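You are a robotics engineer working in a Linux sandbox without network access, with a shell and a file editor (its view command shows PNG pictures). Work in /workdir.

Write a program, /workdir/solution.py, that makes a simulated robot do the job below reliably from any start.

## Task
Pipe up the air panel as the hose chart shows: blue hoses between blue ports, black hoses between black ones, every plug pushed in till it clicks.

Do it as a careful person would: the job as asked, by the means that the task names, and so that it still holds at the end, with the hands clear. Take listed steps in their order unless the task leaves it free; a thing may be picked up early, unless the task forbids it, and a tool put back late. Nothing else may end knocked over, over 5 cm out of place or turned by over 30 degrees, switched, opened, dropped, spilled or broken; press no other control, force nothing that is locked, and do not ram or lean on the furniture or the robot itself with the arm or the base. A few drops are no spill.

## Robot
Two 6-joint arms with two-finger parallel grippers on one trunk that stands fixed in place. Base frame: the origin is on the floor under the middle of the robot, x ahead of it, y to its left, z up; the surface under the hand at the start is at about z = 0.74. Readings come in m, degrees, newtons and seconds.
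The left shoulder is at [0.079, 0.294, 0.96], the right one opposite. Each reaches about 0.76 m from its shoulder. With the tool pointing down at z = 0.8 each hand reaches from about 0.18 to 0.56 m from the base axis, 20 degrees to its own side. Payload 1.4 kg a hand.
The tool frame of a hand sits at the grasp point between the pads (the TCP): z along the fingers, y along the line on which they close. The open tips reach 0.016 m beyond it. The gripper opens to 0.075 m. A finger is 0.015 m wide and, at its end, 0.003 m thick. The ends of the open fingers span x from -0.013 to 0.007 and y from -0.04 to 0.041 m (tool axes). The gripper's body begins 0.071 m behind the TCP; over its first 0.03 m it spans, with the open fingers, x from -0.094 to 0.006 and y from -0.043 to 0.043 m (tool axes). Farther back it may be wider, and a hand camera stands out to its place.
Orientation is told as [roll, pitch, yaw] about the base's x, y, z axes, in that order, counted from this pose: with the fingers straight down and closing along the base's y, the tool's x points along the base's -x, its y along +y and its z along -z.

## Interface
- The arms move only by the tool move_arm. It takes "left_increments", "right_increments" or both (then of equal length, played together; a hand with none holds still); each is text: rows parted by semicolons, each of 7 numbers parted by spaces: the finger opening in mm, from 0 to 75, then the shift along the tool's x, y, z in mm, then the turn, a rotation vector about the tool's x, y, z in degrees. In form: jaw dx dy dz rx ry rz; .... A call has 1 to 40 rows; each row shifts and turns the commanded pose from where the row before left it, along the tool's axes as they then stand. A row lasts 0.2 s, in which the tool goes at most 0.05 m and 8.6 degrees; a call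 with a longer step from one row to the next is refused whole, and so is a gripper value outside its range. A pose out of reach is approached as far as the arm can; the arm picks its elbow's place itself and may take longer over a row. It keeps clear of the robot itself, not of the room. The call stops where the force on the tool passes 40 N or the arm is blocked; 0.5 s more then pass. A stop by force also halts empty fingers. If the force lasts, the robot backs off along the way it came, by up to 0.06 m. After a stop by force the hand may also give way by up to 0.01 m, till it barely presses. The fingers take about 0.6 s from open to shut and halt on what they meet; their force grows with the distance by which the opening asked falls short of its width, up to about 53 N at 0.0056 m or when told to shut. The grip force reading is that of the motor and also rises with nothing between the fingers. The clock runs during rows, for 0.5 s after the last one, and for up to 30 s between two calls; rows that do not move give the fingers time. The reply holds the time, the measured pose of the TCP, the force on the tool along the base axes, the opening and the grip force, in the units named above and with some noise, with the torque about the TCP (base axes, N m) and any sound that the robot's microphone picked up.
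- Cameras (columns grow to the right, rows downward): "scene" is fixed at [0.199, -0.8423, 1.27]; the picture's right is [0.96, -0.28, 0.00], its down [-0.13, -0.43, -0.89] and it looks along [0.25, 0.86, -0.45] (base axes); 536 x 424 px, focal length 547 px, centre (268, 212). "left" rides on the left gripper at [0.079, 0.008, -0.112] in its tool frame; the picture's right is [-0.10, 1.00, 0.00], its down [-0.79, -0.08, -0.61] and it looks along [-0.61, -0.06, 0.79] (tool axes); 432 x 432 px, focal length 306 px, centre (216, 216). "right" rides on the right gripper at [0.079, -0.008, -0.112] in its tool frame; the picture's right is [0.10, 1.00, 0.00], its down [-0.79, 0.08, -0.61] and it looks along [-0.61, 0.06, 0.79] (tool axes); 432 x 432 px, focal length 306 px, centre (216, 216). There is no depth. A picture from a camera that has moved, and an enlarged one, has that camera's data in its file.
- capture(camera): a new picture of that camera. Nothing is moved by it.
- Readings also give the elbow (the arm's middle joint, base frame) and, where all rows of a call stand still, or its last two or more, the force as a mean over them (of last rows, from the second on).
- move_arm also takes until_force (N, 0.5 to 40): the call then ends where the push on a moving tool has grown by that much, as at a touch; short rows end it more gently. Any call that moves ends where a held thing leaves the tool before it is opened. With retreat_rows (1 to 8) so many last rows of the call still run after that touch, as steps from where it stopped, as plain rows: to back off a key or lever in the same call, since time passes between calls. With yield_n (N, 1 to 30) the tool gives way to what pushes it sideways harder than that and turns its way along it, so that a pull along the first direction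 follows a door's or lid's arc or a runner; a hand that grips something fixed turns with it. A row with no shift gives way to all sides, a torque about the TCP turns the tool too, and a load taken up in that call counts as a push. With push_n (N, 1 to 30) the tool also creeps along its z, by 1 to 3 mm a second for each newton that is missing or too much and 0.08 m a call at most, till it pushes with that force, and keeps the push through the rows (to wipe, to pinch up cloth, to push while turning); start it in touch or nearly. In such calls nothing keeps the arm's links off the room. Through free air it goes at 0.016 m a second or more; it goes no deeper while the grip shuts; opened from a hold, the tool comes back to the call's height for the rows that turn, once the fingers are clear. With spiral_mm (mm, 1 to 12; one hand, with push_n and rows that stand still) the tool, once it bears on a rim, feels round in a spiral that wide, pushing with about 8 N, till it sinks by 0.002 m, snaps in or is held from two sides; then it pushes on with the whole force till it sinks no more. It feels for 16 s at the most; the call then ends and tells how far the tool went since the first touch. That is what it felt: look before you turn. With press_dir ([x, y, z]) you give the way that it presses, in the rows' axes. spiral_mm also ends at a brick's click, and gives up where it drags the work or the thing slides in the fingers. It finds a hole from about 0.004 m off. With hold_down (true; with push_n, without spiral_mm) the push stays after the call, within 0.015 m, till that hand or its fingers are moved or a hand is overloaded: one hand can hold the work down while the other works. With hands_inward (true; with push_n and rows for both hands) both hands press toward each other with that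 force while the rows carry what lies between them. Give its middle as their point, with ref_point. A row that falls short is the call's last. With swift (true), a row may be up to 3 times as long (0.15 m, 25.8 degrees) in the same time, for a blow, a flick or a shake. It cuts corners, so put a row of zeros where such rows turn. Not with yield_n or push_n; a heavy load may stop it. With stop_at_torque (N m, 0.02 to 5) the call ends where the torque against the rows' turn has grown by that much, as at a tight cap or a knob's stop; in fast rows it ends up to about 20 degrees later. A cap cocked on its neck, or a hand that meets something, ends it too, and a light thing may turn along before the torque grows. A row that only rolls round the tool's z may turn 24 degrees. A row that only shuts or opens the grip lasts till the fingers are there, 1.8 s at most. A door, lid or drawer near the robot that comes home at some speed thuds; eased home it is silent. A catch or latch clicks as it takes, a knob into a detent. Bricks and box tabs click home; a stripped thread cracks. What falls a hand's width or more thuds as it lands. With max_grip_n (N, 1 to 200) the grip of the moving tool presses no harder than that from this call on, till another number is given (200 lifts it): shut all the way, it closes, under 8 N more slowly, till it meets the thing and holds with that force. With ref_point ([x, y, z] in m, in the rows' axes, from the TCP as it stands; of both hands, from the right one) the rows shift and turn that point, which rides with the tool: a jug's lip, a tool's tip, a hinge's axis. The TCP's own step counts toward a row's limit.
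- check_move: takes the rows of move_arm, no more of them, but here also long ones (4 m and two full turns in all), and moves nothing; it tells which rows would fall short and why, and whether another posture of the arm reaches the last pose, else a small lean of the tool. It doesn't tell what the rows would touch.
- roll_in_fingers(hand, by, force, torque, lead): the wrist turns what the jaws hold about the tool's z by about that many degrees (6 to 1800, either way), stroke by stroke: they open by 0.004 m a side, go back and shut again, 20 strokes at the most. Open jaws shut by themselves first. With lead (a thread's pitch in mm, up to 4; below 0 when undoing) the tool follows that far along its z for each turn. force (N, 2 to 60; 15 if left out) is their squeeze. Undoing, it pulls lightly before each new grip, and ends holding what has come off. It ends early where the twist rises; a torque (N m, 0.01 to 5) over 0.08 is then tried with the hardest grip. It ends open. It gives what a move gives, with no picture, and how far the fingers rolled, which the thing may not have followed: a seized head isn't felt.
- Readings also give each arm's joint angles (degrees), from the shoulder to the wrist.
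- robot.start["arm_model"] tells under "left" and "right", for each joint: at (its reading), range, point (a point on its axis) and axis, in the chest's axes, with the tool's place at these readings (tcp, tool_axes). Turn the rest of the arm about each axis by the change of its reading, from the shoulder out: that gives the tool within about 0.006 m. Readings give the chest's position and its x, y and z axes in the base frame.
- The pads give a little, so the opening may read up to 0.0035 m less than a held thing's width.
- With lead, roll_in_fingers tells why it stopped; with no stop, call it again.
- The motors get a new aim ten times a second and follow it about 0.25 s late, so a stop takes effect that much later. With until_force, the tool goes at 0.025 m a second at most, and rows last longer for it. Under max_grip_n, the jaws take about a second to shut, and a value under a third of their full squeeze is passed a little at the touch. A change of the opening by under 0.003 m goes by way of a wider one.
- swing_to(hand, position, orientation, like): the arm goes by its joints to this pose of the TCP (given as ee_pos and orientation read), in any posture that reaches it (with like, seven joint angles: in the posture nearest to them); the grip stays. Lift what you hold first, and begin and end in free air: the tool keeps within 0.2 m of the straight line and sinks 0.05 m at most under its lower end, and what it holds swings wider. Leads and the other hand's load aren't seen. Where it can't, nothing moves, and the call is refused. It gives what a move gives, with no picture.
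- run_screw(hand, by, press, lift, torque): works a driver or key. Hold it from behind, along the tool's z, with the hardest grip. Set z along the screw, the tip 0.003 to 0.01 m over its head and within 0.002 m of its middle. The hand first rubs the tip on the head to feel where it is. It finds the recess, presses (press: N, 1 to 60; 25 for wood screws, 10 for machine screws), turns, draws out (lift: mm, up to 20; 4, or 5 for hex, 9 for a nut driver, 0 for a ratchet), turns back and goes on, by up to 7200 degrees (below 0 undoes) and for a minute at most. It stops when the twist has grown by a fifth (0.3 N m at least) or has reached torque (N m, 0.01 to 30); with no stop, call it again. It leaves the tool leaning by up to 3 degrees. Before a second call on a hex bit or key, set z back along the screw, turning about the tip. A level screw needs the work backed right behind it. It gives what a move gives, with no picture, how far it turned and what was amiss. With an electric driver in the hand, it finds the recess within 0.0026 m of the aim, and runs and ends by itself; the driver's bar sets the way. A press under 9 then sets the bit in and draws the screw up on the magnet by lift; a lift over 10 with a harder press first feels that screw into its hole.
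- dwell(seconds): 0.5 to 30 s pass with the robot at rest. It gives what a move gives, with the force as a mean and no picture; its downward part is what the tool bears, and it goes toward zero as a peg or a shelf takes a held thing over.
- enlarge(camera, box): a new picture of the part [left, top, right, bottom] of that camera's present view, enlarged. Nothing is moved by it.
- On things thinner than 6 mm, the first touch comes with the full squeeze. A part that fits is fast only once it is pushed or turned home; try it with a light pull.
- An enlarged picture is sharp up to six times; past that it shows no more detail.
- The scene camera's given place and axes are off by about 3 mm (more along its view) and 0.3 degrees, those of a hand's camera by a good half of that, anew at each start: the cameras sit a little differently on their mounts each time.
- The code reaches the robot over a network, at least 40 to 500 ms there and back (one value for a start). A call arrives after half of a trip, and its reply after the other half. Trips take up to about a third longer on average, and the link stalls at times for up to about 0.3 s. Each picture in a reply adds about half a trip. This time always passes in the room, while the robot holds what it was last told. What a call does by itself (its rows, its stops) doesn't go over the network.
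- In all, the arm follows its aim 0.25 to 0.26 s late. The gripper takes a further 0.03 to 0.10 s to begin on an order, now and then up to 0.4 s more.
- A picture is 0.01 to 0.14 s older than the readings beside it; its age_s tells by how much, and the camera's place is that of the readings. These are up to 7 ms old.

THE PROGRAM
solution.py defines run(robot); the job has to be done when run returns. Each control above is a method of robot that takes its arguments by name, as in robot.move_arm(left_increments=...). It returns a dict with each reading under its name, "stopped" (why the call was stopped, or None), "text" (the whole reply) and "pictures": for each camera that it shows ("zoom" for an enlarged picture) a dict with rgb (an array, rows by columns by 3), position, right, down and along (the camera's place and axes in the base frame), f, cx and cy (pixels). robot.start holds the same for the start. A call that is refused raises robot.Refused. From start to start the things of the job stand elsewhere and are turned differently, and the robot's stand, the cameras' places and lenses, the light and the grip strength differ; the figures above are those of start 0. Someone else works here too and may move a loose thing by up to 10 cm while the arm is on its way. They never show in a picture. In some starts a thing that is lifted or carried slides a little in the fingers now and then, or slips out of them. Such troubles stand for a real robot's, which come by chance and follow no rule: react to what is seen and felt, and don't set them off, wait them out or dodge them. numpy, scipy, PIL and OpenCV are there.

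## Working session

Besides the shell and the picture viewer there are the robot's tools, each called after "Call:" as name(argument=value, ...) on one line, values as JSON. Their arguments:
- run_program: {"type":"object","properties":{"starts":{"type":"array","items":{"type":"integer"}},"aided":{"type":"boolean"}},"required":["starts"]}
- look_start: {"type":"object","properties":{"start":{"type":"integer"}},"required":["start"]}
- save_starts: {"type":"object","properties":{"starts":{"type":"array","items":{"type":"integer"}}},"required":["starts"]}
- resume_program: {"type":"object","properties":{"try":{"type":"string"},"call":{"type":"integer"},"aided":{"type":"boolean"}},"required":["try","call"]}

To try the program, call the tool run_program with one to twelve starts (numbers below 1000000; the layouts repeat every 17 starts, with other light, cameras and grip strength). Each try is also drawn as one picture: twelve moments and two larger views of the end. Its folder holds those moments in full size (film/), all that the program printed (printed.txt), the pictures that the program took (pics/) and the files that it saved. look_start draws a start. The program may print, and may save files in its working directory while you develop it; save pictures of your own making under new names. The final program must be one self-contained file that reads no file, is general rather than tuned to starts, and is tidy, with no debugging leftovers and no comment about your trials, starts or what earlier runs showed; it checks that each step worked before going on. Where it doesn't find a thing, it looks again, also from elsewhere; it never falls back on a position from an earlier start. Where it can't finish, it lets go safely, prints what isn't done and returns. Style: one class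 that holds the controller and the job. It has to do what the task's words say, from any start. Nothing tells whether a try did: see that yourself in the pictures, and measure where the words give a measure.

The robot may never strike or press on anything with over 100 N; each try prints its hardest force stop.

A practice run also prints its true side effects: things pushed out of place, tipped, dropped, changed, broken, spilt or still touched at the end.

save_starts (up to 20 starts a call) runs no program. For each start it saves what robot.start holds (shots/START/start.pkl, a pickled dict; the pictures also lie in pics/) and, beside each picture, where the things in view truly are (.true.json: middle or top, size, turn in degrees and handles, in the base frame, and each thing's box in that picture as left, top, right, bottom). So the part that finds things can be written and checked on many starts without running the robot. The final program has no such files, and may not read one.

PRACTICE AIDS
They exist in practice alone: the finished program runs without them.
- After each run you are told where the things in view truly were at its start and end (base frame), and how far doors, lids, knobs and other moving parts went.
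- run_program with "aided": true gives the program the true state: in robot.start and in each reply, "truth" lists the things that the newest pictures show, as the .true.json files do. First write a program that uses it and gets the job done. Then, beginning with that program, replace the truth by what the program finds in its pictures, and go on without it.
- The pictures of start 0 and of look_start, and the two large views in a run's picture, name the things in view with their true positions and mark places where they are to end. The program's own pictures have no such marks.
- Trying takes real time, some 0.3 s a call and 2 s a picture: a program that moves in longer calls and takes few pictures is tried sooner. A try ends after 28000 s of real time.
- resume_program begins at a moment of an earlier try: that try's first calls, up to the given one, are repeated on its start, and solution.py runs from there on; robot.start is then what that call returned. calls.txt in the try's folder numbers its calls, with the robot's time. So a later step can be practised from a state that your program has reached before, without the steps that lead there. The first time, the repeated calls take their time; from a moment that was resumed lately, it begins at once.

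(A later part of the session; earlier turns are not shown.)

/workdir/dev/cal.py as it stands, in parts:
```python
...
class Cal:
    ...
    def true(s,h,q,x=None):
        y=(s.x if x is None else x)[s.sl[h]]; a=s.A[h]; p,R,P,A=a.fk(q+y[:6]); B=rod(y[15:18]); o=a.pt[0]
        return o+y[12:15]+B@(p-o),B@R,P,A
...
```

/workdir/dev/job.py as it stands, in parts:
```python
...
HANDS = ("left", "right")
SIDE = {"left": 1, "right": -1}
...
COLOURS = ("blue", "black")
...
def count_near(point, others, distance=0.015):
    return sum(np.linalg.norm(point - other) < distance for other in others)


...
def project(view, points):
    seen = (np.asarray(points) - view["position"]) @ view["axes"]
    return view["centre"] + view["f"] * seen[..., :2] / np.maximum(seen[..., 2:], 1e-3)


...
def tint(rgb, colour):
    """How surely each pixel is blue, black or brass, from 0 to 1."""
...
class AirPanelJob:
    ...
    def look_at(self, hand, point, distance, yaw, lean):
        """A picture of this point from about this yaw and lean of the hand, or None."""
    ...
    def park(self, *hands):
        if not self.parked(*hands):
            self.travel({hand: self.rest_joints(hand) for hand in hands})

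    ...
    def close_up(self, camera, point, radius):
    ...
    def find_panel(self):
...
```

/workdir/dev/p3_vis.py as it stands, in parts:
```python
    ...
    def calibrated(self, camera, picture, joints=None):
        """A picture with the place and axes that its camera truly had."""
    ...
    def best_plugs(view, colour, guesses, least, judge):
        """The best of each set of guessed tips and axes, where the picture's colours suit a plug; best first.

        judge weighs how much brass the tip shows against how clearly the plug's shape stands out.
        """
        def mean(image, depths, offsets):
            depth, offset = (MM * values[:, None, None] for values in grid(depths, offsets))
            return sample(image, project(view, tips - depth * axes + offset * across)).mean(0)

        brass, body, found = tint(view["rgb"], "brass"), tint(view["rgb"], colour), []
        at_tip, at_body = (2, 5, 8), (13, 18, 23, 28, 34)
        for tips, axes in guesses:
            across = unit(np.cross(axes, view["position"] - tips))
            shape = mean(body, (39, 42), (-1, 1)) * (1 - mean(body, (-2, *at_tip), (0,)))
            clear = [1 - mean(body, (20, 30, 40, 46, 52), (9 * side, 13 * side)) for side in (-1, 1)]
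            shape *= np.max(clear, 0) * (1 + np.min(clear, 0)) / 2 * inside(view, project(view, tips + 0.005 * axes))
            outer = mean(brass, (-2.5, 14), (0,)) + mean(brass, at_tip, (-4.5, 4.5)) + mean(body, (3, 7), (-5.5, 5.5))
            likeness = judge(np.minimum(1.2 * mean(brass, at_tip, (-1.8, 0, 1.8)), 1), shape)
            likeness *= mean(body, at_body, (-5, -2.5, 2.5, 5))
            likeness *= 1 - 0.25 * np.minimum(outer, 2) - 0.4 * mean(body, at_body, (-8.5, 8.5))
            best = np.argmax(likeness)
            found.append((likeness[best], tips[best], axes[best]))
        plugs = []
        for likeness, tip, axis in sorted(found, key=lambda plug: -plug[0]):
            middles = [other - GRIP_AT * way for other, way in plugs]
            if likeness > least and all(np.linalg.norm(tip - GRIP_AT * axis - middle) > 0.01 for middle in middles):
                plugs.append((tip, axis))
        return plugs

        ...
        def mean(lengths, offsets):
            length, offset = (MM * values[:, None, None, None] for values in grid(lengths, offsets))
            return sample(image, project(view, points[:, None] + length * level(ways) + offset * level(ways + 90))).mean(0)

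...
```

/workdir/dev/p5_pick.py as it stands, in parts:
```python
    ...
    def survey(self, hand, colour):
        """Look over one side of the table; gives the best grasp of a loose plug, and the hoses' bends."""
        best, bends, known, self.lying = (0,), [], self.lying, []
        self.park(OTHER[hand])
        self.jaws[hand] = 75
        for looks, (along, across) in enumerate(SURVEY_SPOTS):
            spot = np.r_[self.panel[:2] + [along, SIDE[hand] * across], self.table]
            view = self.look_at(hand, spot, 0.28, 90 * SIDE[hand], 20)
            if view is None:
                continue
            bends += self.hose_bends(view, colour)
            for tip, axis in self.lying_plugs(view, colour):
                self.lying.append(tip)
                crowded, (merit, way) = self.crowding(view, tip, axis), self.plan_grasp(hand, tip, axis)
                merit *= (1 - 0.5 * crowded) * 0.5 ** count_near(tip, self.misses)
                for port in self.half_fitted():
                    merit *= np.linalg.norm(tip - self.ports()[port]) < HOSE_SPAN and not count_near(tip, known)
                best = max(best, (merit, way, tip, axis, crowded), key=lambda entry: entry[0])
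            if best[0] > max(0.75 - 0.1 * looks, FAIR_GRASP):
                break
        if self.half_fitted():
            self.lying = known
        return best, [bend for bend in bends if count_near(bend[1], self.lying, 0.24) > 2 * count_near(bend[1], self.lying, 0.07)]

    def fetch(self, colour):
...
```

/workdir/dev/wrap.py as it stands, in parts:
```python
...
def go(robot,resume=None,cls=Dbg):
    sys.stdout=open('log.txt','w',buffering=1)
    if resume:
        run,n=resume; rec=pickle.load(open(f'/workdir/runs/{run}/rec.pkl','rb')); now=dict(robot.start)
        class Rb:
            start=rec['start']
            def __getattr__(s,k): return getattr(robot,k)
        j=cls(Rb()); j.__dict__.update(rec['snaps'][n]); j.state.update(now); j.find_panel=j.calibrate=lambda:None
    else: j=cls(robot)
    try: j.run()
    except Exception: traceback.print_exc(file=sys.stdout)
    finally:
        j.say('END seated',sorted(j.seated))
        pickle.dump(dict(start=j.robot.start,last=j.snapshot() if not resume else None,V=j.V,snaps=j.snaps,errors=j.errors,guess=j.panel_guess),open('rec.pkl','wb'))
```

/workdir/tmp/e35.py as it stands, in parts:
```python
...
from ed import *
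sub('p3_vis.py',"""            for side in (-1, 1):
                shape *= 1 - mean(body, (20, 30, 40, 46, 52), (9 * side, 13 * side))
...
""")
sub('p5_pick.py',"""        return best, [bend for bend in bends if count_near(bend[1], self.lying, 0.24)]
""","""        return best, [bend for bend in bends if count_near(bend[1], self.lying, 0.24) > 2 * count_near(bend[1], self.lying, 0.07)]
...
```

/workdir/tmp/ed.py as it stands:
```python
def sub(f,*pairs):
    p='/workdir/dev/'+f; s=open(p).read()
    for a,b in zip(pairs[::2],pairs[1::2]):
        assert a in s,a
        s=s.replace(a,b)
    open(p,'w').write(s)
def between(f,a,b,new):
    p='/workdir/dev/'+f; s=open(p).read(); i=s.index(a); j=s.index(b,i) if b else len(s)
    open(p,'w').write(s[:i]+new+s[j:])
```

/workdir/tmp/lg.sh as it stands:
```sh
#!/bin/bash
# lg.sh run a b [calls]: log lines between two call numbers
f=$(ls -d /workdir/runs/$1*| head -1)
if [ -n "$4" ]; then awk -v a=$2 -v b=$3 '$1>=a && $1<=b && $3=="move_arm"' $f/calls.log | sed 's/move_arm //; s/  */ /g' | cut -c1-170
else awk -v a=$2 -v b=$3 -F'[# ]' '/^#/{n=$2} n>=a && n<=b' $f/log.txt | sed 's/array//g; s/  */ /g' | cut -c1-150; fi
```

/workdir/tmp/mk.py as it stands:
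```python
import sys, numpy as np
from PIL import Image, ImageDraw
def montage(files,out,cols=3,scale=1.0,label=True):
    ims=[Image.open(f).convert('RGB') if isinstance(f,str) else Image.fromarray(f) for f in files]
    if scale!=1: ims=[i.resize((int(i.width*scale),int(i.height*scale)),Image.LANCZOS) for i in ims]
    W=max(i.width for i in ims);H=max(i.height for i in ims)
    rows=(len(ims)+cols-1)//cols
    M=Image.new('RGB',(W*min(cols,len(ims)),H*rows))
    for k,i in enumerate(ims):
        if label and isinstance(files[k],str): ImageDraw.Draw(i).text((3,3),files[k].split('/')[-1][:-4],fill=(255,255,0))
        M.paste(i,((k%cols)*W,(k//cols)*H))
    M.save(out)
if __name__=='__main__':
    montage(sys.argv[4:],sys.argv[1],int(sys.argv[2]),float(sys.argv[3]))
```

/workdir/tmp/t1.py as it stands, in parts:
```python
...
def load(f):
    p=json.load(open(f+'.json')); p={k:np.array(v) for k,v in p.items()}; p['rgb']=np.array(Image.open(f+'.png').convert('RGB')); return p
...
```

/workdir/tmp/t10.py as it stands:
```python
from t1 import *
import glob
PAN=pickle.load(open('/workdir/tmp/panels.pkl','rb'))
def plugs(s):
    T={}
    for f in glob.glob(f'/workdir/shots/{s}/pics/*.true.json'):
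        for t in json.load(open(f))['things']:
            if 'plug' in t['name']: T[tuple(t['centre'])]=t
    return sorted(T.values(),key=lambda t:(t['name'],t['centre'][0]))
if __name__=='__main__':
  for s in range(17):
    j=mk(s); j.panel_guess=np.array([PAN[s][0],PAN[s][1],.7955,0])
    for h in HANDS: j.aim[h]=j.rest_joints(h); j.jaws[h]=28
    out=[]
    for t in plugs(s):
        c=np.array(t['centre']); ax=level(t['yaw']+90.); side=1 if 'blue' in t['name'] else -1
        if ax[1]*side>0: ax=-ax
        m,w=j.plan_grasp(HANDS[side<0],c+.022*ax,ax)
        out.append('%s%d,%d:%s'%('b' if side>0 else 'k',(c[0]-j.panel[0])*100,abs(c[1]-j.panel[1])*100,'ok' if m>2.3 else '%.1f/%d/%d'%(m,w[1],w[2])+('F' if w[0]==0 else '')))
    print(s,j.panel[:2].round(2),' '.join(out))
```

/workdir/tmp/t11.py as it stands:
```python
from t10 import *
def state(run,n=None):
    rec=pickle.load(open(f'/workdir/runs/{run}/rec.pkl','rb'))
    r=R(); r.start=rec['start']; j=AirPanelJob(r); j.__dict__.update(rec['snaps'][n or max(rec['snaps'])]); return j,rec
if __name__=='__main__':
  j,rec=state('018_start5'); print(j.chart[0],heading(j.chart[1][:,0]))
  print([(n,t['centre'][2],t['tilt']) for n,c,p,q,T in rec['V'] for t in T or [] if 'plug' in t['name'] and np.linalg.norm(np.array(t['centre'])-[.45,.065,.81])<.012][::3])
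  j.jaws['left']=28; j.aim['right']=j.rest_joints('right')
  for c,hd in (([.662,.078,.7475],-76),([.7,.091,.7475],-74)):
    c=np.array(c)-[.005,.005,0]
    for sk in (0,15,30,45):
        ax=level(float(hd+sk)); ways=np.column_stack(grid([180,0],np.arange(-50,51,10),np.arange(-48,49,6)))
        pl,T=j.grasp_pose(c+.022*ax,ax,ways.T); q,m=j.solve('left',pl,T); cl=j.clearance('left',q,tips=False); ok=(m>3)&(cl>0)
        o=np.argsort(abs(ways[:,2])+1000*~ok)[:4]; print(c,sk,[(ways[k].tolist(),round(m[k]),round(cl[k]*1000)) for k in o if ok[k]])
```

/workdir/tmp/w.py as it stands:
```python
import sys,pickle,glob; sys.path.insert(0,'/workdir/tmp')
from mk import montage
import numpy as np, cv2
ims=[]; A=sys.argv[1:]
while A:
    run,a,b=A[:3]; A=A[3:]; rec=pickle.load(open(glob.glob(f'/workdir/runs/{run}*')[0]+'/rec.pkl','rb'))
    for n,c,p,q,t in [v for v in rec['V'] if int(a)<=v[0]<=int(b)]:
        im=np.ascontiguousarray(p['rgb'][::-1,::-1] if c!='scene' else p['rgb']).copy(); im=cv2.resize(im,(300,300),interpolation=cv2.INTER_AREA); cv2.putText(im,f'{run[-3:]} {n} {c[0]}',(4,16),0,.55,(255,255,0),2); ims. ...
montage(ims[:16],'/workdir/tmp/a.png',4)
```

View /workdir/tmp/a.png

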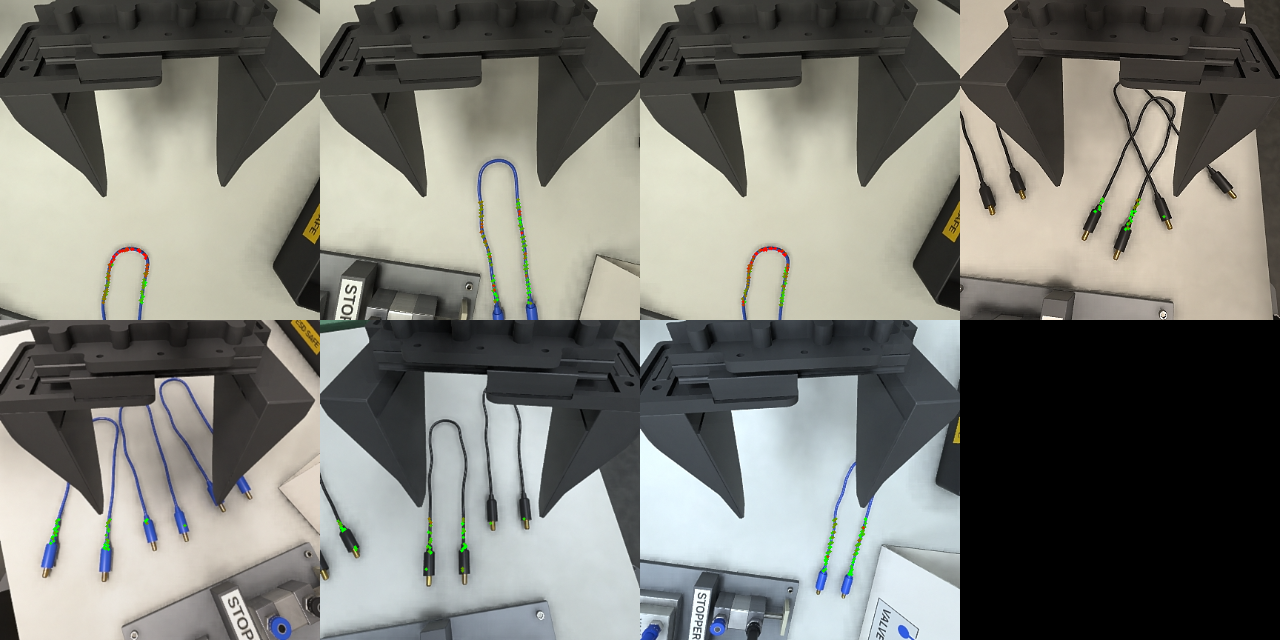

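```bash
cd /workdir/tmp; cat > t28.py <<'EOF'
from t11 import *
from mk import montage
import re
ims=[]
for run,n in (('103',46),('103',187),('105',48),('105',186),('105',352),('107',46),('110',45),('110',320),('108',255),('108',277)):
    run='020_start'+run; j,rec=state(run); V=[v for v in rec['V'] if v[0]==n][0]
    L=open('/workdir/runs/'+run+'/log.txt').read(); m=re.search(r'#%d t\d+ +hanging c \[(.*?)\]'%n,L)
    v=j.calibrated(*V[1:4]); 
    if not m: print(run,n,'none'); continue
    c=np.array(m.group(1).split(),float); px=project(v,c).astype(int); box=np.s_[max(px[1]-50,0):px[1]+50,max(px[0]-50,0):px[0]+50]
    a=v['rgb'][box].astype(np.uint8); b=np.dstack([tint(v['rgb'],'brass')[box],tint(v['rgb'],'black')[box],0*a[...,0]])*255
    ims+= [cv2.resize(x[::-1,::-1].astype(np.uint8),(200,200),interpolation=cv2.INTER_NEAREST) for x in (a,b)]
montage(ims,'a.png',6)
EOF
python3 t28.py
```

```text
(no output)
```

View /workdir/tmp/a.png

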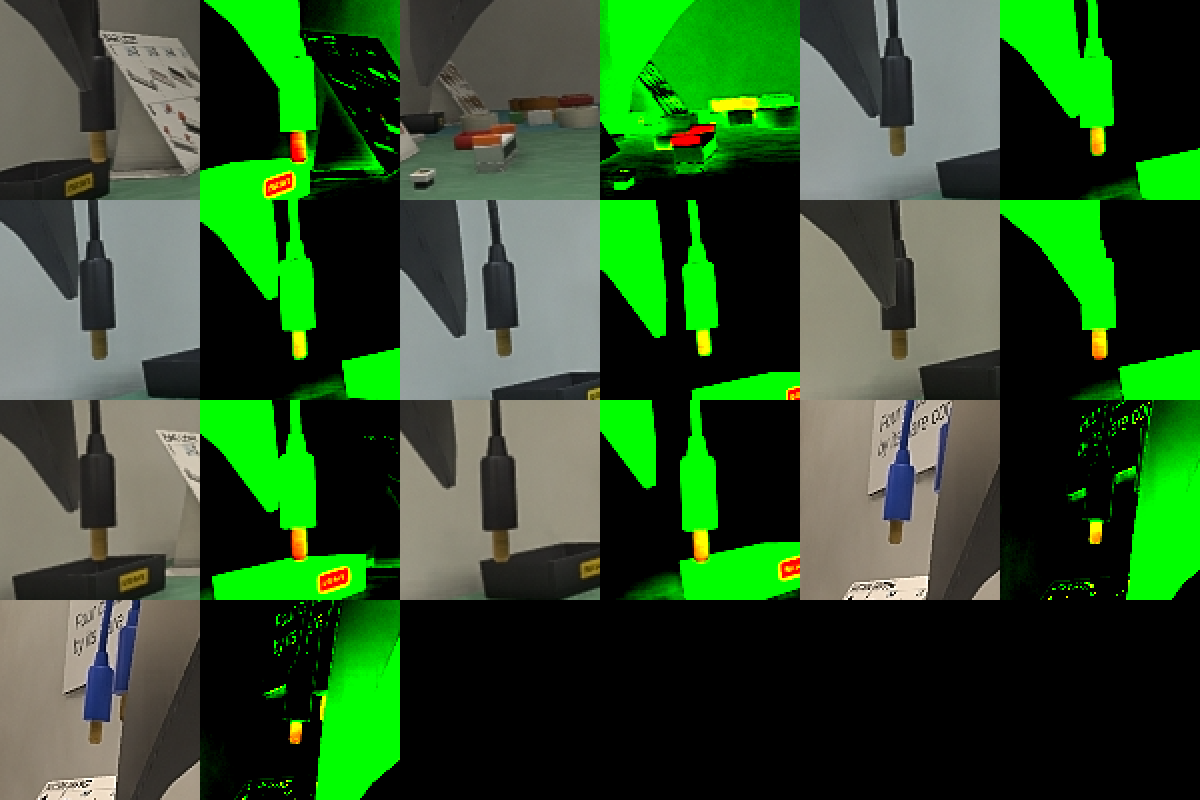

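```bash
cd /workdir; cat > tmp/e36.py <<'EOF'
import sys; sys.path.insert(0,'/workdir/tmp')
from ed import *
sub('p3_vis.py',"""        brass, body, found = tint(view["rgb"], "brass"), tint(view["rgb"], colour), []
        at_tip, at_body""","""        brass, body, found = tint(view["rgb"], "brass"), tint(view["rgb"], colour), []
        at_tip, at_body""")
sub('p3_vis.py',"""(1 - mean(body, (-2, *at_tip), (0,)))""","""(1 - mean(body * (1 - brass), (-2, *at_tip), (0,)))""")
sub('p5_pick.py',"""        return best, [bend for bend in bends if count_near(bend[1], self.lying, 0.24) > 2 * count_near(bend[1], self.lying, 0.07)]
""","""        nearest = [min((np.linalg.norm(bend[1] - tip) for tip in self.lying), default=1) for bend in bends]
        return best, [bend for bend, distance in zip(bends, nearest) if 0.06 < distance < 0.24]
""")
EOF
python3 tmp/e36.py; python3 dev/build.py; cd tmp; python3 t27.py; python3 w.py 020_start108 225 300; ./lg.sh 020_start108 225 300 | cut -c1-150 | head -40
```

```text
61 0.05; 86 0.03; 64 0.03; 24 0.06; 36 0.03; 47 0.06; 78 0.03; 103 46:17 113:16 187:None 198:None 211:None 224:None 237:None 250:None
105 48:26 117:13 186:15 258:24 352:17 500:5
106 45:11 113:15 189:11 259:10 325:19 452:10
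107 46:18 108:15 168:9 229:15 305:19
108 62:6 122:15 189:8 255:88 277:94 287:None 296:None 333:None 355:None 371:None
109 46:9 104:13 184:10 261:10 323:16 384:16
110 45:13 113:18 185:5 252:11 320:10 399:10
111 47:11 127:16 196:17 294:11 360:12 442:20
112 47:10 124:24 187:11 293:12 359:10 436:14 455:10
113 46:9 111:7 182:9 240:9 346:8 444:10
114 50:26 117:11 182:15 271:21 356:8
115 48:13 135:15 194:6 262:13 325:10 397:16
#226 t439 port (([ 0.4652, -0.1269, 0.7956]), ([-0.4, 0.1, -0.3]))
#226 t439 held right True tip [19.9 0.5 30.1] ang 37.2 side 0.0 out 26.8 off 2.4 c [ 0.466 -0.127 0.825] err [-10. -1.5 -0.3] tilt 0/1
#230 t446 !! move_arm None snap
#232 t448 pushed right True calls 6 gap [0.9 0.3 6.9] true miss (ahead,left) [-0.2 -0.3] tilt 1
#235 t456 STEP (2, 10) held [] seated [0, 1, 3, 8, 9, 11]
#236 t461 LAG 57 ['survey', 'look_at', 'travel']
#237 t461 survey left [180 38 0] c [0.307 0.198 0.747] err [-11.1 -0.2 0.1] tilt 90/90 head -124
#238 t464 LAG 54 ['step', 'pick', 'travel']
#240 t466 LAG 45 ['pick', 'reach', 'glide']
#241 t468 LAG 45 ['pick', 'reach', 'glide']
#242 t469 LAG 45 ['pick', 'reach', 'glide']
#244 t470 LAG 43 ['pick', 'reach', 'glide']
#245 t471 LAG 43 ['pick', 'reach', 'glide']
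#246 t473 LAG 41 ['step', 'pick', 'glide']
#247 t475 LAG 40 ['grip', 'grip', 'set_jaws']
#247 t475 grip left c [0.304 0.199 0.747] err [-14.7 -0.3 0.4] tilt 90/90 w 0.0115
#248 t477 LAG 48 ['step', 'pick', 'glide']
#249 t477 held left True tip [15.7 -0. 29.1] ang 38.1 side -0.2 out 22.9 off 3.8 c [0.308 0.2 0.782] err [-13.3 0.8 1.7] tilt 90/90
#249 t477 STEP (2, 10) held ['left'] seated [0, 1, 3, 8, 9, 11]
#249 t477 meeting [0.259 0.209 0.901] holder [0.285 0.26 1.262] yaw -0 bend 82
#250 t480 LAG 47 ['take_hanging', 'lift_hose', 'travel']
#251 t486 LAG 40 ['take_hanging', 'lift_hose', 'travel']
#252 t490 LAG 35 ['take_hanging', 'lift_hose', 'travel']
#255 t499 hanging c [0.313 0.257 0.962] err [-7.1 9.3 4.5] tilt 4/5 moved [53.7 49.8 66. ]
#259 t520 hanging c [0.312 0.257 0.957] err [-9.2 0.5 2.3] tilt 5/6 moved [-1.1 0.4 -5.2]
#262 t523 hanging c [0.315 0.228 0.948] err [-7.7 0.8 2.6] tilt 3/6 moved [ 3.2 -32.7 -9.7]
#265 t526 hanging c [0.32 0.208 0.948] err [-7.5 -1.1 3.5] tilt 2/3 moved [ 5.2 -19.4 -0.1]
#267 t528 hanging c [0.319 0.201 0.948] err [-7. -0.1 2.7] tilt 3/3 moved [-0.1 -6.6 0.2]
#269 t530 hanging c [0.318 0.199 0.948] err [-7.8 0.1 2.8] tilt 3/3 moved [-0.9 -2.4 0.1]
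#270 t536 grip right c [0.318 0.199 0.948] err [-0.8 -2.9 -8.2] tilt 3/3 w 0.0237
EJECT blue: the right hand holds no plug (opening 23.7 mm)
#273 t545 STEP (2, 10) held ['left'] seated [0, 1, 3, 8, 9, 11]
#273 t545 meeting [0.259 0.209 0.901] holder [0.285 0.26 1.262] yaw -0 bend 82
#274 t547 LAG 29 ['take_hanging', 'lift_hose', 'travel']
#277 t556 hanging c [0.318 0.265 0.964] err [-5.9 12.4 5.2] tilt 4/5 moved [59.1 57.7 67.6]
#279 t574 LAG 23 ['step', 'take_hanging', 'travel']
#280 t576 LAG 65 ['step', 'take_hanging', 'travel']
#281 t576 hanging None moved None
EJECT blue: the hanging plug was lost from sight
#282 t578 LAG 46 ['fit_hose', 'back_off', 'glide']
```

View /workdir/tmp/a.png

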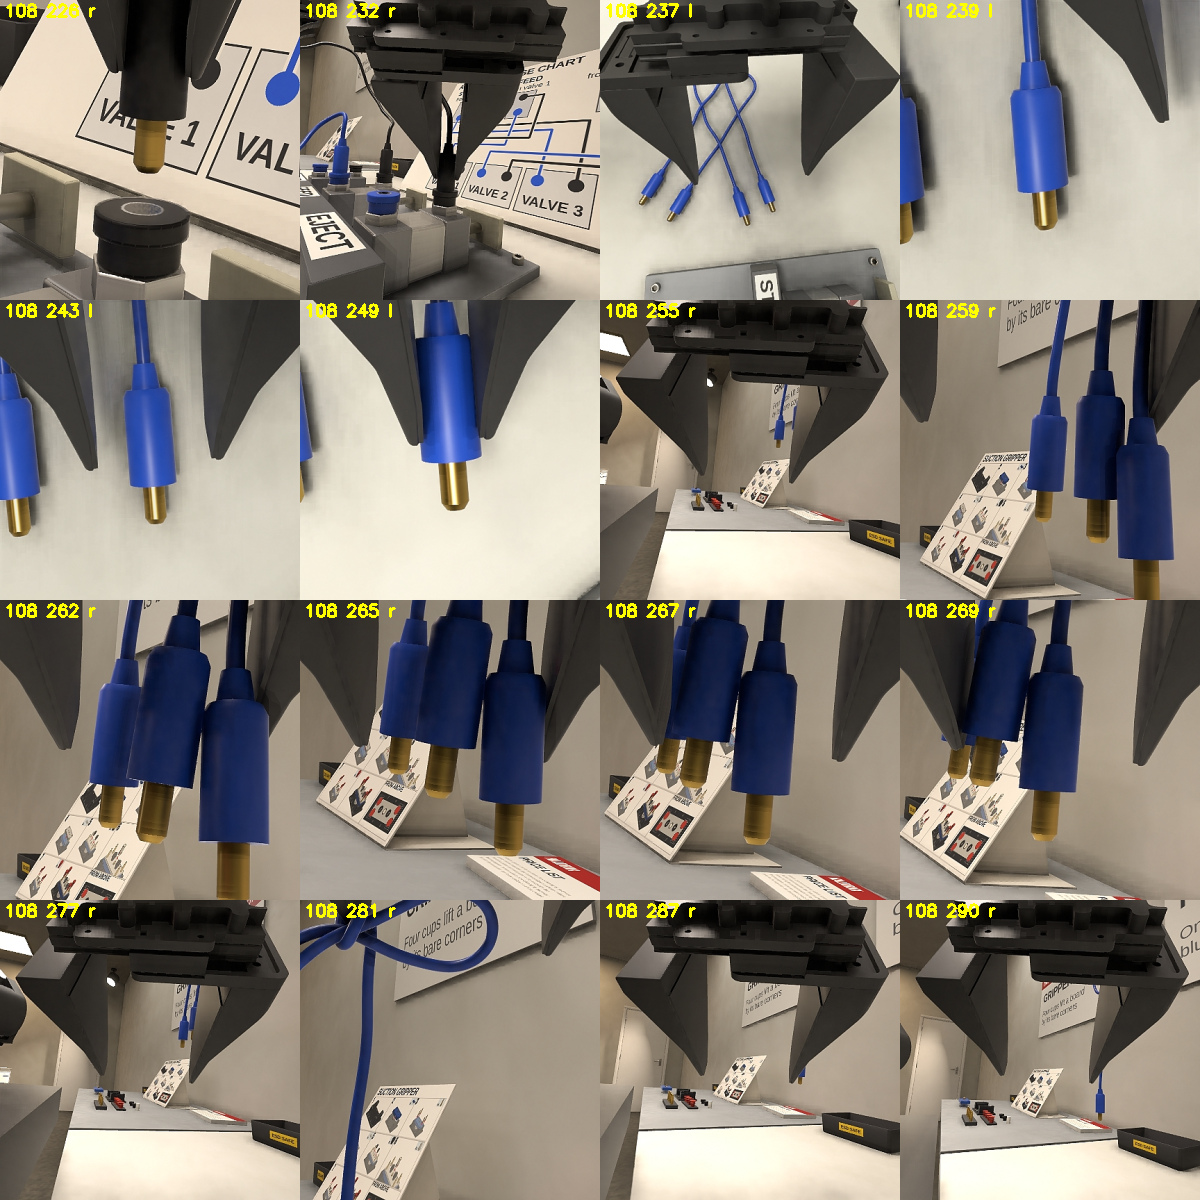

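```bash
cd /workdir
ls shots | head -30; python3 - <<'EOF'
import sys; sys.path.insert(0,'/workdir/tmp')
from mk import montage
import cv2,glob,numpy as np
from PIL import Image
ims=[]
for s in range(17):
    f=glob.glob(f'/workdir/shots/{s}/pics/*scene.png')[0]
    im=np.array(Image.open(f).convert('RGB'))[120:424,100:536]; im=im.copy(); cv2.putText(im,str(s),(4,22),0,.8,(255,255,0),2); ims.append(cv2.resize(im,(392,274),interpolation=cv2.INTER_AREA))
montage(ims,'/workdir/tmp/a.png',4)
EOF
```

```text
0
1
10
11
12
13
14
15
16
2
3
4
5
6
7
8
9
```

View /workdir/tmp/a.png

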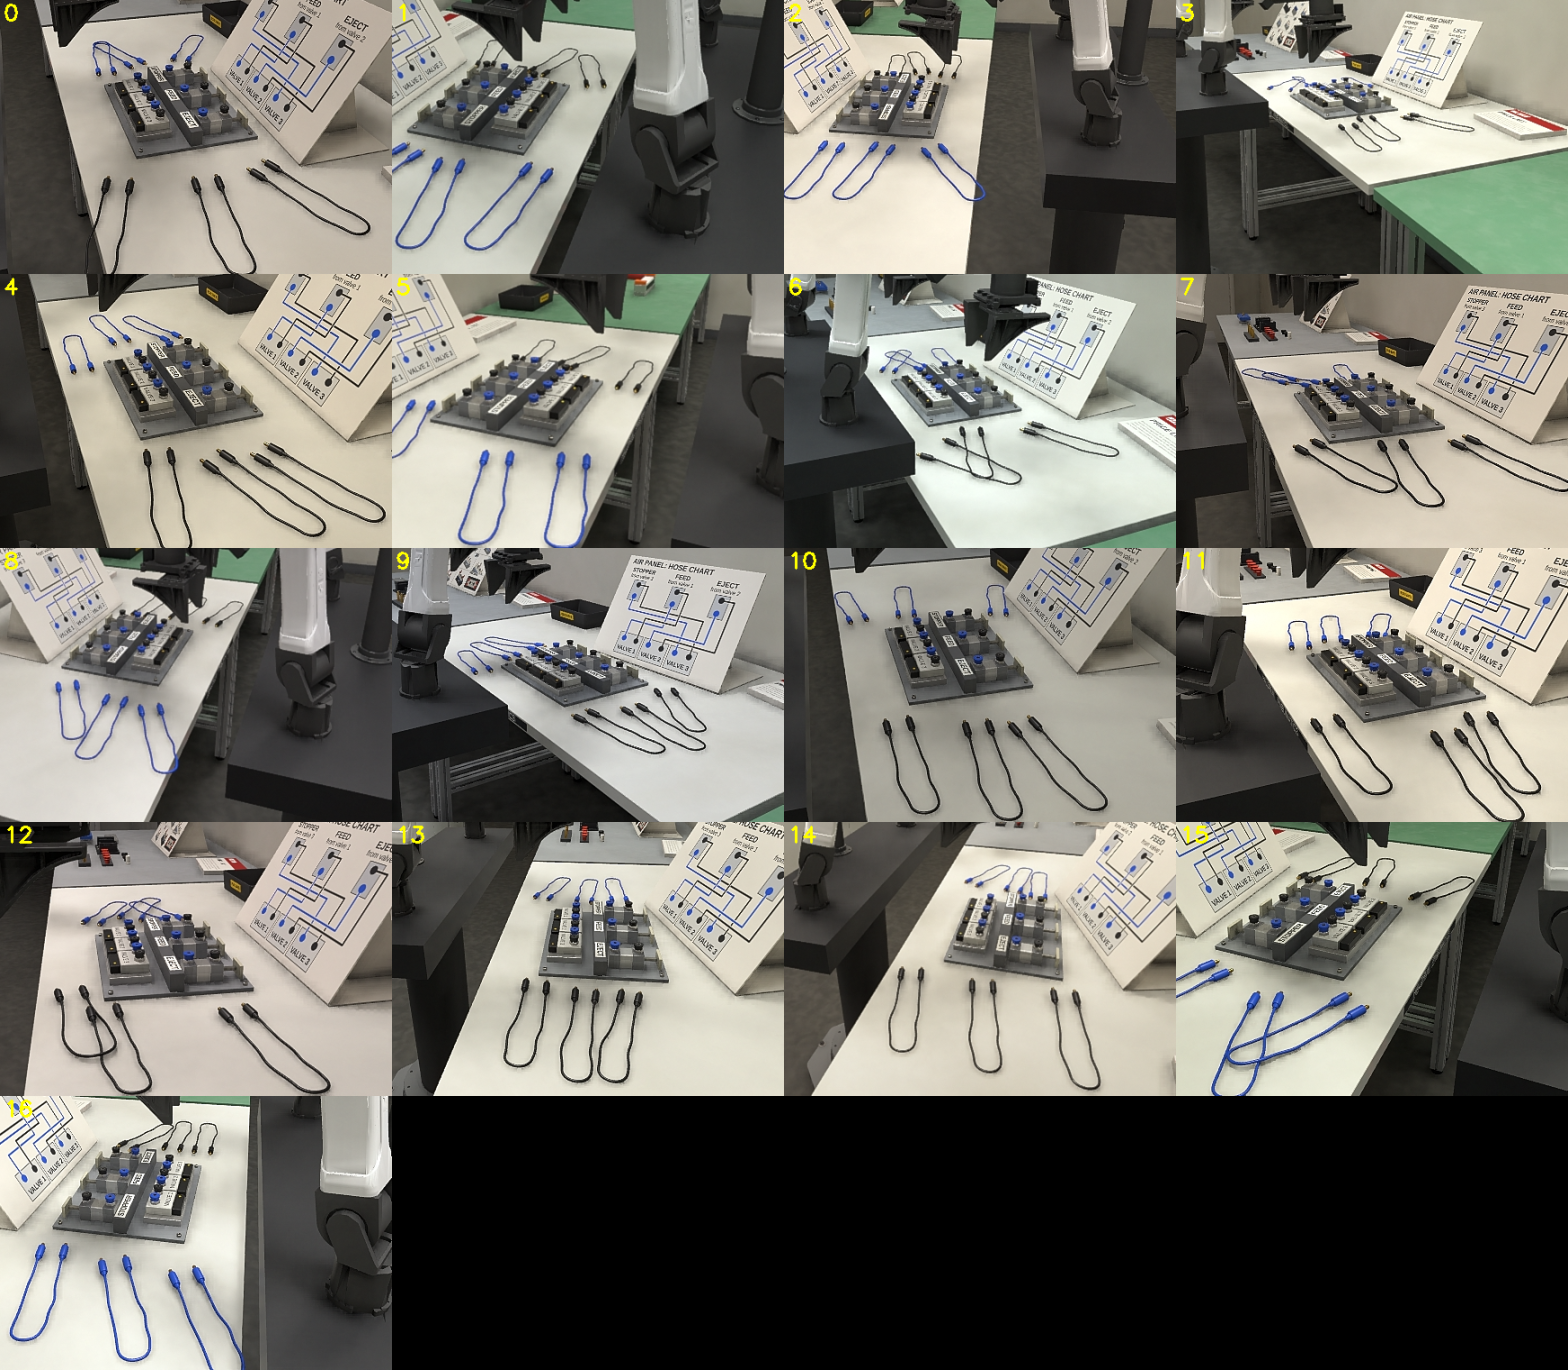

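```bash
cd /workdir; sed -n 1,45p dev/p4_chart.py; python3 - <<'EOF'
import json,glob
for s in (0,3,6,7,8,9,12,15):
    T={}
    for f in glob.glob(f'/workdir/shots/{s}/pics/*.true.json'):
        d=json.load(open(f)); d=d if isinstance(d,list) else d.get('things',d)
        for t in d: T[t['name']+str([round(x,2) for x in t.get('centre',[])])]=t
    print(s,[(t['name'][:18],[round(x,3) for x in t['centre']]) for t in T.values() if 'hose' in t['name'] and 'plug' not in t['name'] and 'chart' not in t['name']][:6])
print(list(T.values())[:3])
EOF
```

```text
    # ---------------------------------------------------------------- getting ready

    def find_panel(self):
        for camera in ("scene", *HANDS, "scene"):
            view = self.capture(camera) if camera == "scene" else self.look_at(camera, self.panel[:3], 0.4, 0, 0)
            pose, score = self.search_panel(view, 0.22, 0.004) if view else (None, 0)
            if score > 0.6:
                self.panel_guess = pose
                return
            self.park(*HANDS)
        raise Setback("the panel isn't to be seen")

    def calibrate(self):
        """Show the ports to each hand's camera from several sides."""
        middle = self.ports().mean(0)
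        self.sight_ports(self.close_up("scene", middle, 0.13))
        self.park(*HANDS)
        for hand in HANDS:
            sighted = 0
            for yaw, lean in ((100, 30), (45, 10), (-30, 25), (-75, -20), (-25, -25), (10, -10), (-50, 0), (70, 20)):
                view = self.look_at(hand, middle, 0.25, yaw * SIDE[hand], lean)
                sighted += bool(view and self.sight_ports(view))
                if sighted == 5:
                    break
            self.park(hand)
            if sighted < 3:
                raise Setback(f"the {hand} camera doesn't make out the ports")

    def find_chart(self, view):
        """Note where the chart stands; gives it flattened, a millimetre a pixel, or None."""
        pixel = view["f"] / np.linalg.norm(self.panel[:3] + [0.3, 0, 0.05] - view["position"])
        disc = cv2.getStructuringElement(cv2.MORPH_ELLIPSE, (int(0.011 * pixel) | 1,) * 2)
        dots = [cv2.morphologyEx(tint(view["rgb"], colour), cv2.MORPH_OPEN, disc) for colour in COLOURS]
        dots = [cv2.GaussianBlur(image, (0, 0), 0.004 * pixel) - cv2.GaussianBlur(image, (0, 0), 0.02 * pixel)
                for image in dots]
        x, y = grid(np.arange(0.12, 0.4, 0.004), np.arange(-0.14, 0.14, 0.004))
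        feet, best = np.column_stack([self.panel[0] + x, self.panel[1] + y, self.table + 0 * x]), (-1,)
        for axes in (chart_axes(yaw) for yaw in np.radians(np.arange(-14, 15, 2))):
            pixels = project(view, feet[:, None] + CHART_DOTS @ axes[:, :2].T)
            score = np.mean([sample(dots[k], pixels[:, k::2]).mean(1) for k in (0, 1)], 0)
            k = np.argmax(score)
            best = max(best, (score[k], feet[k], axes, pixels[k]), key=lambda entry: entry[0])
        score, foot, axes, pixels = best
        around = np.column_stack(grid(*[np.linspace(-0.014, 0.014, 15) * pixel] * 2))
0 [('blue air hose', [0.416, 0.358, 0.744]), ('black air hose', [0.295, -0.293, 0.742]), ('blue air hose', [0.448, 0.381, 0.744]), ('black air hose', [0.466, -0.337, 0.743]), ('blue air hose', [0.669, 0.364, 0.743]), ('black air hose', [0.634, -0.32, 0.743])]
3 [('blue air hose', [0.455, 0.21, 0.743]), ('black air hose', [0.395, -0.479, 0.743]), ('blue air hose', [0.507, 0.231, 0.746]), ('black air hose', [0.477, -0.431, 0.743]), ('blue air hose', [0.685, 0.146, 0.743]), ('black air hose', [0.668, -0.453, 0.743])]
6 [('blue air hose', [0.363, 0.3, 0.745]), ('black air hose', [0.321, -0.376, 0.744]), ('blue air hose', [0.373, 0.299, 0.745]), ('black air hose', [0.329, -0.338, 0.744]), ('blue air hose', [0.505, 0.284, 0.743]), ('black air hose', [0.559, -0.361, 0.743])]
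7 [('blue air hose', [0.288, 0.288, 0.744]), ('black air hose', [0.34, -0.331, 0.743]), ('blue air hose', [0.341, 0.24, 0.743]), ('black air hose', [0.423, -0.378, 0.743]), ('blue air hose', [0.532, 0.267, 0.743]), ('black air hose', [0.604, -0.401, 0.743])]
8 [('blue air hose', [0.317, 0.278, 0.743]), ('black air hose', [0.325, -0.399, 0.743]), ('blue air hose', [0.44, 0.283, 0.743]), ('black air hose', [0.435, -0.398, 0.743]), ('blue air hose', [0.516, 0.247, 0.743]), ('black air hose', [0.552, -0.384, 0.743])]
9 [('blue air hose', [0.344, 0.131, 0.743]), ('black air hose', [0.41, -0.447, 0.743]), ('blue air hose', [0.428, 0.189, 0.743]), ('black air hose', [0.494, -0.476, 0.743]), ('blue air hose', [0.503, 0.219, 0.743]), ('black air hose', [0.577, -0.431, 0.743])]
12 [('blue air hose', [0.432, 0.272, 0.743]), ('black air hose', [0.353, -0.301, 0.744]), ('blue air hose', [0.521, 0.294, 0.745]), ('black air hose', [0.396, -0.373, 0.743]), ('blue air hose', [0.528, 0.265, 0.743]), ('black air hose', [0.598, -0.404, 0.743])]
15 [('blue air hose', [0.395, 0.343, 0.744]), ('black air hose', [0.323, -0.284, 0.743]), ('blue air hose', [0.43, 0.388, 0.744]), ('black air hose', [0.503, -0.334, 0.743]), ('blue air hose', [0.621, 0.348, 0.743]), ('black air hose', [0.614, -0.301, 0.743])]
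[{'name': 'blue air hose', 'centre': [0.395, 0.343, 0.744], 'corners': [[0.339, 0.273, 0.746], [0.373, 0.254, 0.746], [0.446, 0.4, 0.743], [0.419, 0.416, 0.748]], 'top_z': 0.748, 'box': [261, 78, 400, 163]}, {'name': 'blue hose plug', 'centre': [0.331, 0.255, 0.746], 'size': [0.013, 0.013, 0.044], 'yaw': -23.0, 'tilt': 90, 'foot_top_z': [0.738, 0.754], 'box': [240, 62, 281, 83]}, {'name': 'blue hose plug', 'centre': [0.365, 0.235, 0.746], 'size': [0.013, 0.013, 0.044], 'yaw': -23.0, 'tilt': 90, 'foot_top_z': [0.739, 0.754], 'box': [223, 98, 262, 117]}]
```

```bash
cd /workdir; cat > solution.py <<'EOF'
import sys; sys.path.insert(0,'/workdir/dev')
import wrap
from job import *
class P(wrap.Dbg):
    def run(s):
        s.find_panel(); s.park(*HANDS)
        T=s.truth or s.robot.start['truth']; T=s.robot.start['truth']+T
        for hand,col in zip(HANDS,COLOURS):
            H={tuple(t['centre']) for t in T if t['name']==col+' air hose'}; H=np.array(list(H))
            best=min(((np.linalg.norm(a-b),(a+b)/2) for a,b in itertools.combinations(H,2) if np.linalg.norm(a-b)>.005),key=lambda e:e[0])
            if best[0]>.09: continue
            c=best[1]+[0,.015*SIDE[hand],0]
            v=s.look_at(hand,c,.3,90*SIDE[hand],20)
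            if v: s.close_up(hand,c,.07)
            s.park(hand)
def run(robot): wrap.go(robot,cls=P)
EOF
```

```text
(no output)
```

Call:
run_program(starts=[0,6,12,15], aided=true)

```text
start 0: the program ran to its end; ended at 13 s after 6 calls; force stops 0; side effects: none; picture: runs/025_start0/film.png
truly, at the start (base frame, m): blue air hose middle [0.416, 0.358, 0.744]; blue hose plug middle [0.385, 0.253, 0.746], turned -6.0 degrees; blue hose plug middle [0.423, 0.247, 0.746], turned -3.0 degrees; black air hose middle [0.295, -0.293, 0.742]; black hose plug middle [0.316, -0.184, 0.746], turned -22.0 degrees; black hose plug middle [0.353, -0.199, 0.746], turned -22.0 degrees; blue air hose middle [0.448, 0.381, 0.744]; blue hose plug middle [0.467, 0.271, 0.747], turned 9.0 degrees; blue hose plug middle [0.505, 0.285, 0.746], turned 22.0 degrees; black air hose middle [0.466, -0.337, 0.743]; black hose plug middle [0.46, -0.226, 0.746], turned -6.0 degrees; black hose plug middle [0.5, -0.231, 0.746], turned -4.0 degrees; blue air hose middle [0.669, 0.364, 0.743]; blue hose plug middle [0.592, 0.285, 0.746], turned 142.0 degrees; blue hose plug middle [0.625, 0.263, 0.746], turned 144.0 degrees; black air hose middle [0.634, -0.32, 0.743]
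truly, at the end (base frame, m): blue air hose middle [0.416, 0.358, 0.744]; blue hose plug middle [0.385, 0.253, 0.746], turned -6.0 degrees; black air hose middle [0.295, -0.293, 0.742]; black hose plug middle [0.316, -0.184, 0.746], turned -22.0 degrees; black hose plug middle [0.353, -0.199, 0.746], turned -22.0 degrees; blue air hose middle [0.448, 0.381, 0.744]; blue hose plug middle [0.467, 0.271, 0.747], turned 9.0 degrees; blue hose plug middle [0.505, 0.285, 0.746], turned 22.0 degrees; black air hose middle [0.466, -0.337, 0.743]; black hose plug middle [0.46, -0.226, 0.746], turned -6.0 degrees; black hose plug middle [0.5, -0.231, 0.746], turned -4.0 degrees; blue air hose middle [0.669, 0.364, 0.743]; blue hose plug middle [0.592, 0.285, 0.746], turned 142.0 degrees; blue hose plug middle [0.625, 0.263, 0.746], turned 144.0 degrees; black air hose middle [0.634, -0.32, 0.743]; black hose plug middle [0.572, -0.228, 0.746], turned 25.0 degrees

start 6: the program ran to its end; ended at 22 s after 10 calls; force stops 0; side effects: none; picture: runs/025_start6/film.png
truly, at the start (base frame, m): blue air hose middle [0.363, 0.3, 0.745]; blue hose plug middle [0.287, 0.219, 0.746], turned -32.0 degrees; blue hose plug middle [0.319, 0.198, 0.746], turned -33.0 degrees; black air hose middle [0.321, -0.376, 0.744]; black hose plug middle [0.23, -0.303, 0.746], turned 41.0 degrees; black hose plug middle [0.3, -0.264, 0.747], turned 12.0 degrees; blue air hose middle [0.373, 0.299, 0.745]; blue hose plug middle [0.386, 0.188, 0.747], turned -155.0 degrees; blue hose plug middle [0.417, 0.2, 0.746], turned -165.0 degrees; black air hose middle [0.329, -0.338, 0.744]; black hose plug middle [0.345, -0.226, 0.746], turned 163.0 degrees; black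 hose plug middle [0.383, -0.243, 0.746], turned 161.0 degrees; blue air hose middle [0.505, 0.284, 0.743]; blue hose plug middle [0.475, 0.178, 0.746], turned 170.0 degrees; blue hose plug middle [0.514, 0.174, 0.746], turned 172.0 degrees; black air hose middle [0.559, -0.361, 0.743]
truly, at the end (base frame, m): blue air hose middle [0.363, 0.3, 0.745]; blue hose plug middle [0.287, 0.219, 0.746], turned -32.0 degrees; blue hose plug middle [0.319, 0.198, 0.746], turned -33.0 degrees; black air hose middle [0.321, -0.376, 0.744]; black hose plug middle [0.23, -0.303, 0.746], turned 41.0 degrees; black hose plug middle [0.3, -0.264, 0.747], turned 12.0 degrees; blue air hose middle [0.373, 0.299, 0.745]; blue hose plug middle [0.386, 0.188, 0.747], turned -155.0 degrees; blue hose plug middle [0.417, 0.2, 0.746], turned -165.0 degrees; black air hose middle [0.329, -0.338, 0.744]; black hose plug middle [0.345, -0.226, 0.746], turned 163.0 degrees; black hose plug middle [0.383, -0.243, 0.746], turned 161.0 degrees; blue air hose middle [0.505, 0.284, 0.743]; blue hose plug middle [0.475, 0.178, 0.746], turned 170.0 degrees; blue hose plug middle [0.514, 0.174, 0.746], turned 172.0 degrees; black air hose middle [0.559, -0.361, 0.743]

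start 12: the program ran to its end; ended at 22 s after 10 calls; force stops 0; side effects: none; picture: runs/025_start12/film.png
truly, at the start (base frame, m): blue air hose middle [0.432, 0.272, 0.743]; blue hose plug middle [0.368, 0.182, 0.746], turned 153.0 degrees; blue hose plug middle [0.405, 0.165, 0.746], turned 155.0 degrees; black air hose middle [0.353, -0.301, 0.744]; black hose plug middle [0.315, -0.198, 0.746], turned 11.0 degrees; black hose plug middle [0.354, -0.191, 0.746], turned -171.0 degrees; blue air hose middle [0.521, 0.294, 0.745]; blue hose plug middle [0.453, 0.209, 0.746], turned -26.0 degrees; blue hose plug middle [0.499, 0.181, 0.747], turned -41.0 degrees; black air hose middle [0.396, -0.373, 0.743]; black hose plug middle [0.363, -0.267, 0.746], turned 8.0 degrees; black hose plug middle [0.403, -0.262, 0.746], turned 11.0 degrees; blue air hose middle [0.528, 0.265, 0.743]; blue hose plug middle [0.551, 0.157, 0.746], turned 26.0 degrees; blue hose plug middle [0.588, 0.172, 0.746], turned 19.0 degrees; black air hose middle [0.598, -0.404, 0.743]
truly, at the end (base frame, m): blue air hose middle [0.432, 0.272, 0.743]; blue hose plug middle [0.368, 0.182, 0.746], turned 153.0 degrees; blue hose plug middle [0.405, 0.165, 0.746], turned 155.0 degrees; black air hose middle [0.353, -0.301, 0.744]; black hose plug middle [0.315, -0.198, 0.746], turned 11.0 degrees; black hose plug middle [0.354, -0.191, 0.746], turned -171.0 degrees; blue air hose middle [0.521, 0.294, 0.745]; blue hose plug middle [0.453, 0.209, 0.746], turned -26.0 degrees; blue hose plug middle [0.499, 0.181, 0.747], turned -41.0 degrees; black air hose middle [0.396, -0.373, 0.743]; black hose plug middle [0.363, -0.267, 0.746], turned 8.0 degrees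; black hose plug middle [0.403, -0.262, 0.746], turned 11.0 degrees; blue air hose middle [0.528, 0.265, 0.743]; blue hose plug middle [0.588, 0.172, 0.746], turned 19.0 degrees; black air hose middle [0.598, -0.404, 0.743]; black hose plug middle [0.558, -0.3, 0.746], turned 12.0 degrees

start 15: the program ran to its end; ended at 13 s after 6 calls; force stops 0; side effects: none; picture: runs/025_start15/film.png
truly, at the start (base frame, m): blue air hose middle [0.395, 0.343, 0.744]; blue hose plug middle [0.331, 0.255, 0.746], turned -23.0 degrees; blue hose plug middle [0.365, 0.235, 0.746], turned -23.0 degrees; black air hose middle [0.323, -0.284, 0.743]; black hose plug middle [0.341, -0.175, 0.746], turned -18.0 degrees; black hose plug middle [0.379, -0.189, 0.746], turned -16.0 degrees; blue air hose middle [0.43, 0.388, 0.744]; blue hose plug middle [0.446, 0.277, 0.747], turned -119.0 degrees; blue hose plug middle [0.478, 0.292, 0.746], turned 14.0 degrees; black air hose middle [0.503, -0.334, 0.743]; black hose plug middle [0.466, -0.23, 0.746], turned 11.0 degrees; black hose plug middle [0.505, -0.223, 0.746], turned 13.0 degrees; blue air hose middle [0.621, 0.348, 0.743]; blue hose plug middle [0.563, 0.253, 0.746], turned 155.0 degrees; blue hose plug middle [0.601, 0.239, 0.746], turned 157.0 degrees; black air hose middle [0.614, -0.301, 0.743]
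truly, at the end (base frame, m): blue air hose middle [0.395, 0.343, 0.744]; blue hose plug middle [0.331, 0.255, 0.746], turned -23.0 degrees; blue hose plug middle [0.365, 0.235, 0.746], turned -23.0 degrees; black air hose middle [0.323, -0.284, 0.743]; black hose plug middle [0.341, -0.175, 0.746], turned -18.0 degrees; black hose plug middle [0.379, -0.189, 0.746], turned -16.0 degrees; blue air hose middle [0.43, 0.388, 0.744]; blue hose plug middle [0.446, 0.277, 0.747], turned -119.0 degrees; blue hose plug middle [0.478, 0.292, 0.746], turned 14.0 degrees; black air hose middle [0.503, -0.334, 0.743]; black hose plug middle [0.466, -0.23, 0.746], turned 11.0 degrees; black hose plug middle [0.505, -0.223, 0.746], turned 13.0 degrees; blue air hose middle [0.621, 0.348, 0.743]; blue hose plug middle [0.563, 0.253, 0.746], turned 155.0 degrees; blue hose plug middle [0.601, 0.239, 0.746], turned 157.0 degrees; black air hose middle [0.614, -0.301, 0.743]
```

```bash
cd /workdir/tmp; cat > t29.py <<'EOF'
import pickle,glob,cv2,numpy as np
from mk import montage
ims=[]
for d in sorted(glob.glob('/workdir/runs/025_*')):
    rec=pickle.load(open(d+'/rec.pkl','rb'))
    for n,c,p,q,T in rec['V']:
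        if c!='scene' and p['f']>400:
            im=p['rgb'][::-1,::-1].copy(); cv2.putText(im,d[-2:],(4,20),0,.7,(255,0,0),2); ims.append(im); print(im.shape,p['f'])
montage(ims,'a.png',3)
EOF
python3 t29.py
```

```text
(432, 432, 3) 925.2
(432, 432, 3) 938.3
(432, 432, 3) 918.8
(432, 432, 3) 931.7
(432, 432, 3) 931.7
(432, 432, 3) 925.2
```

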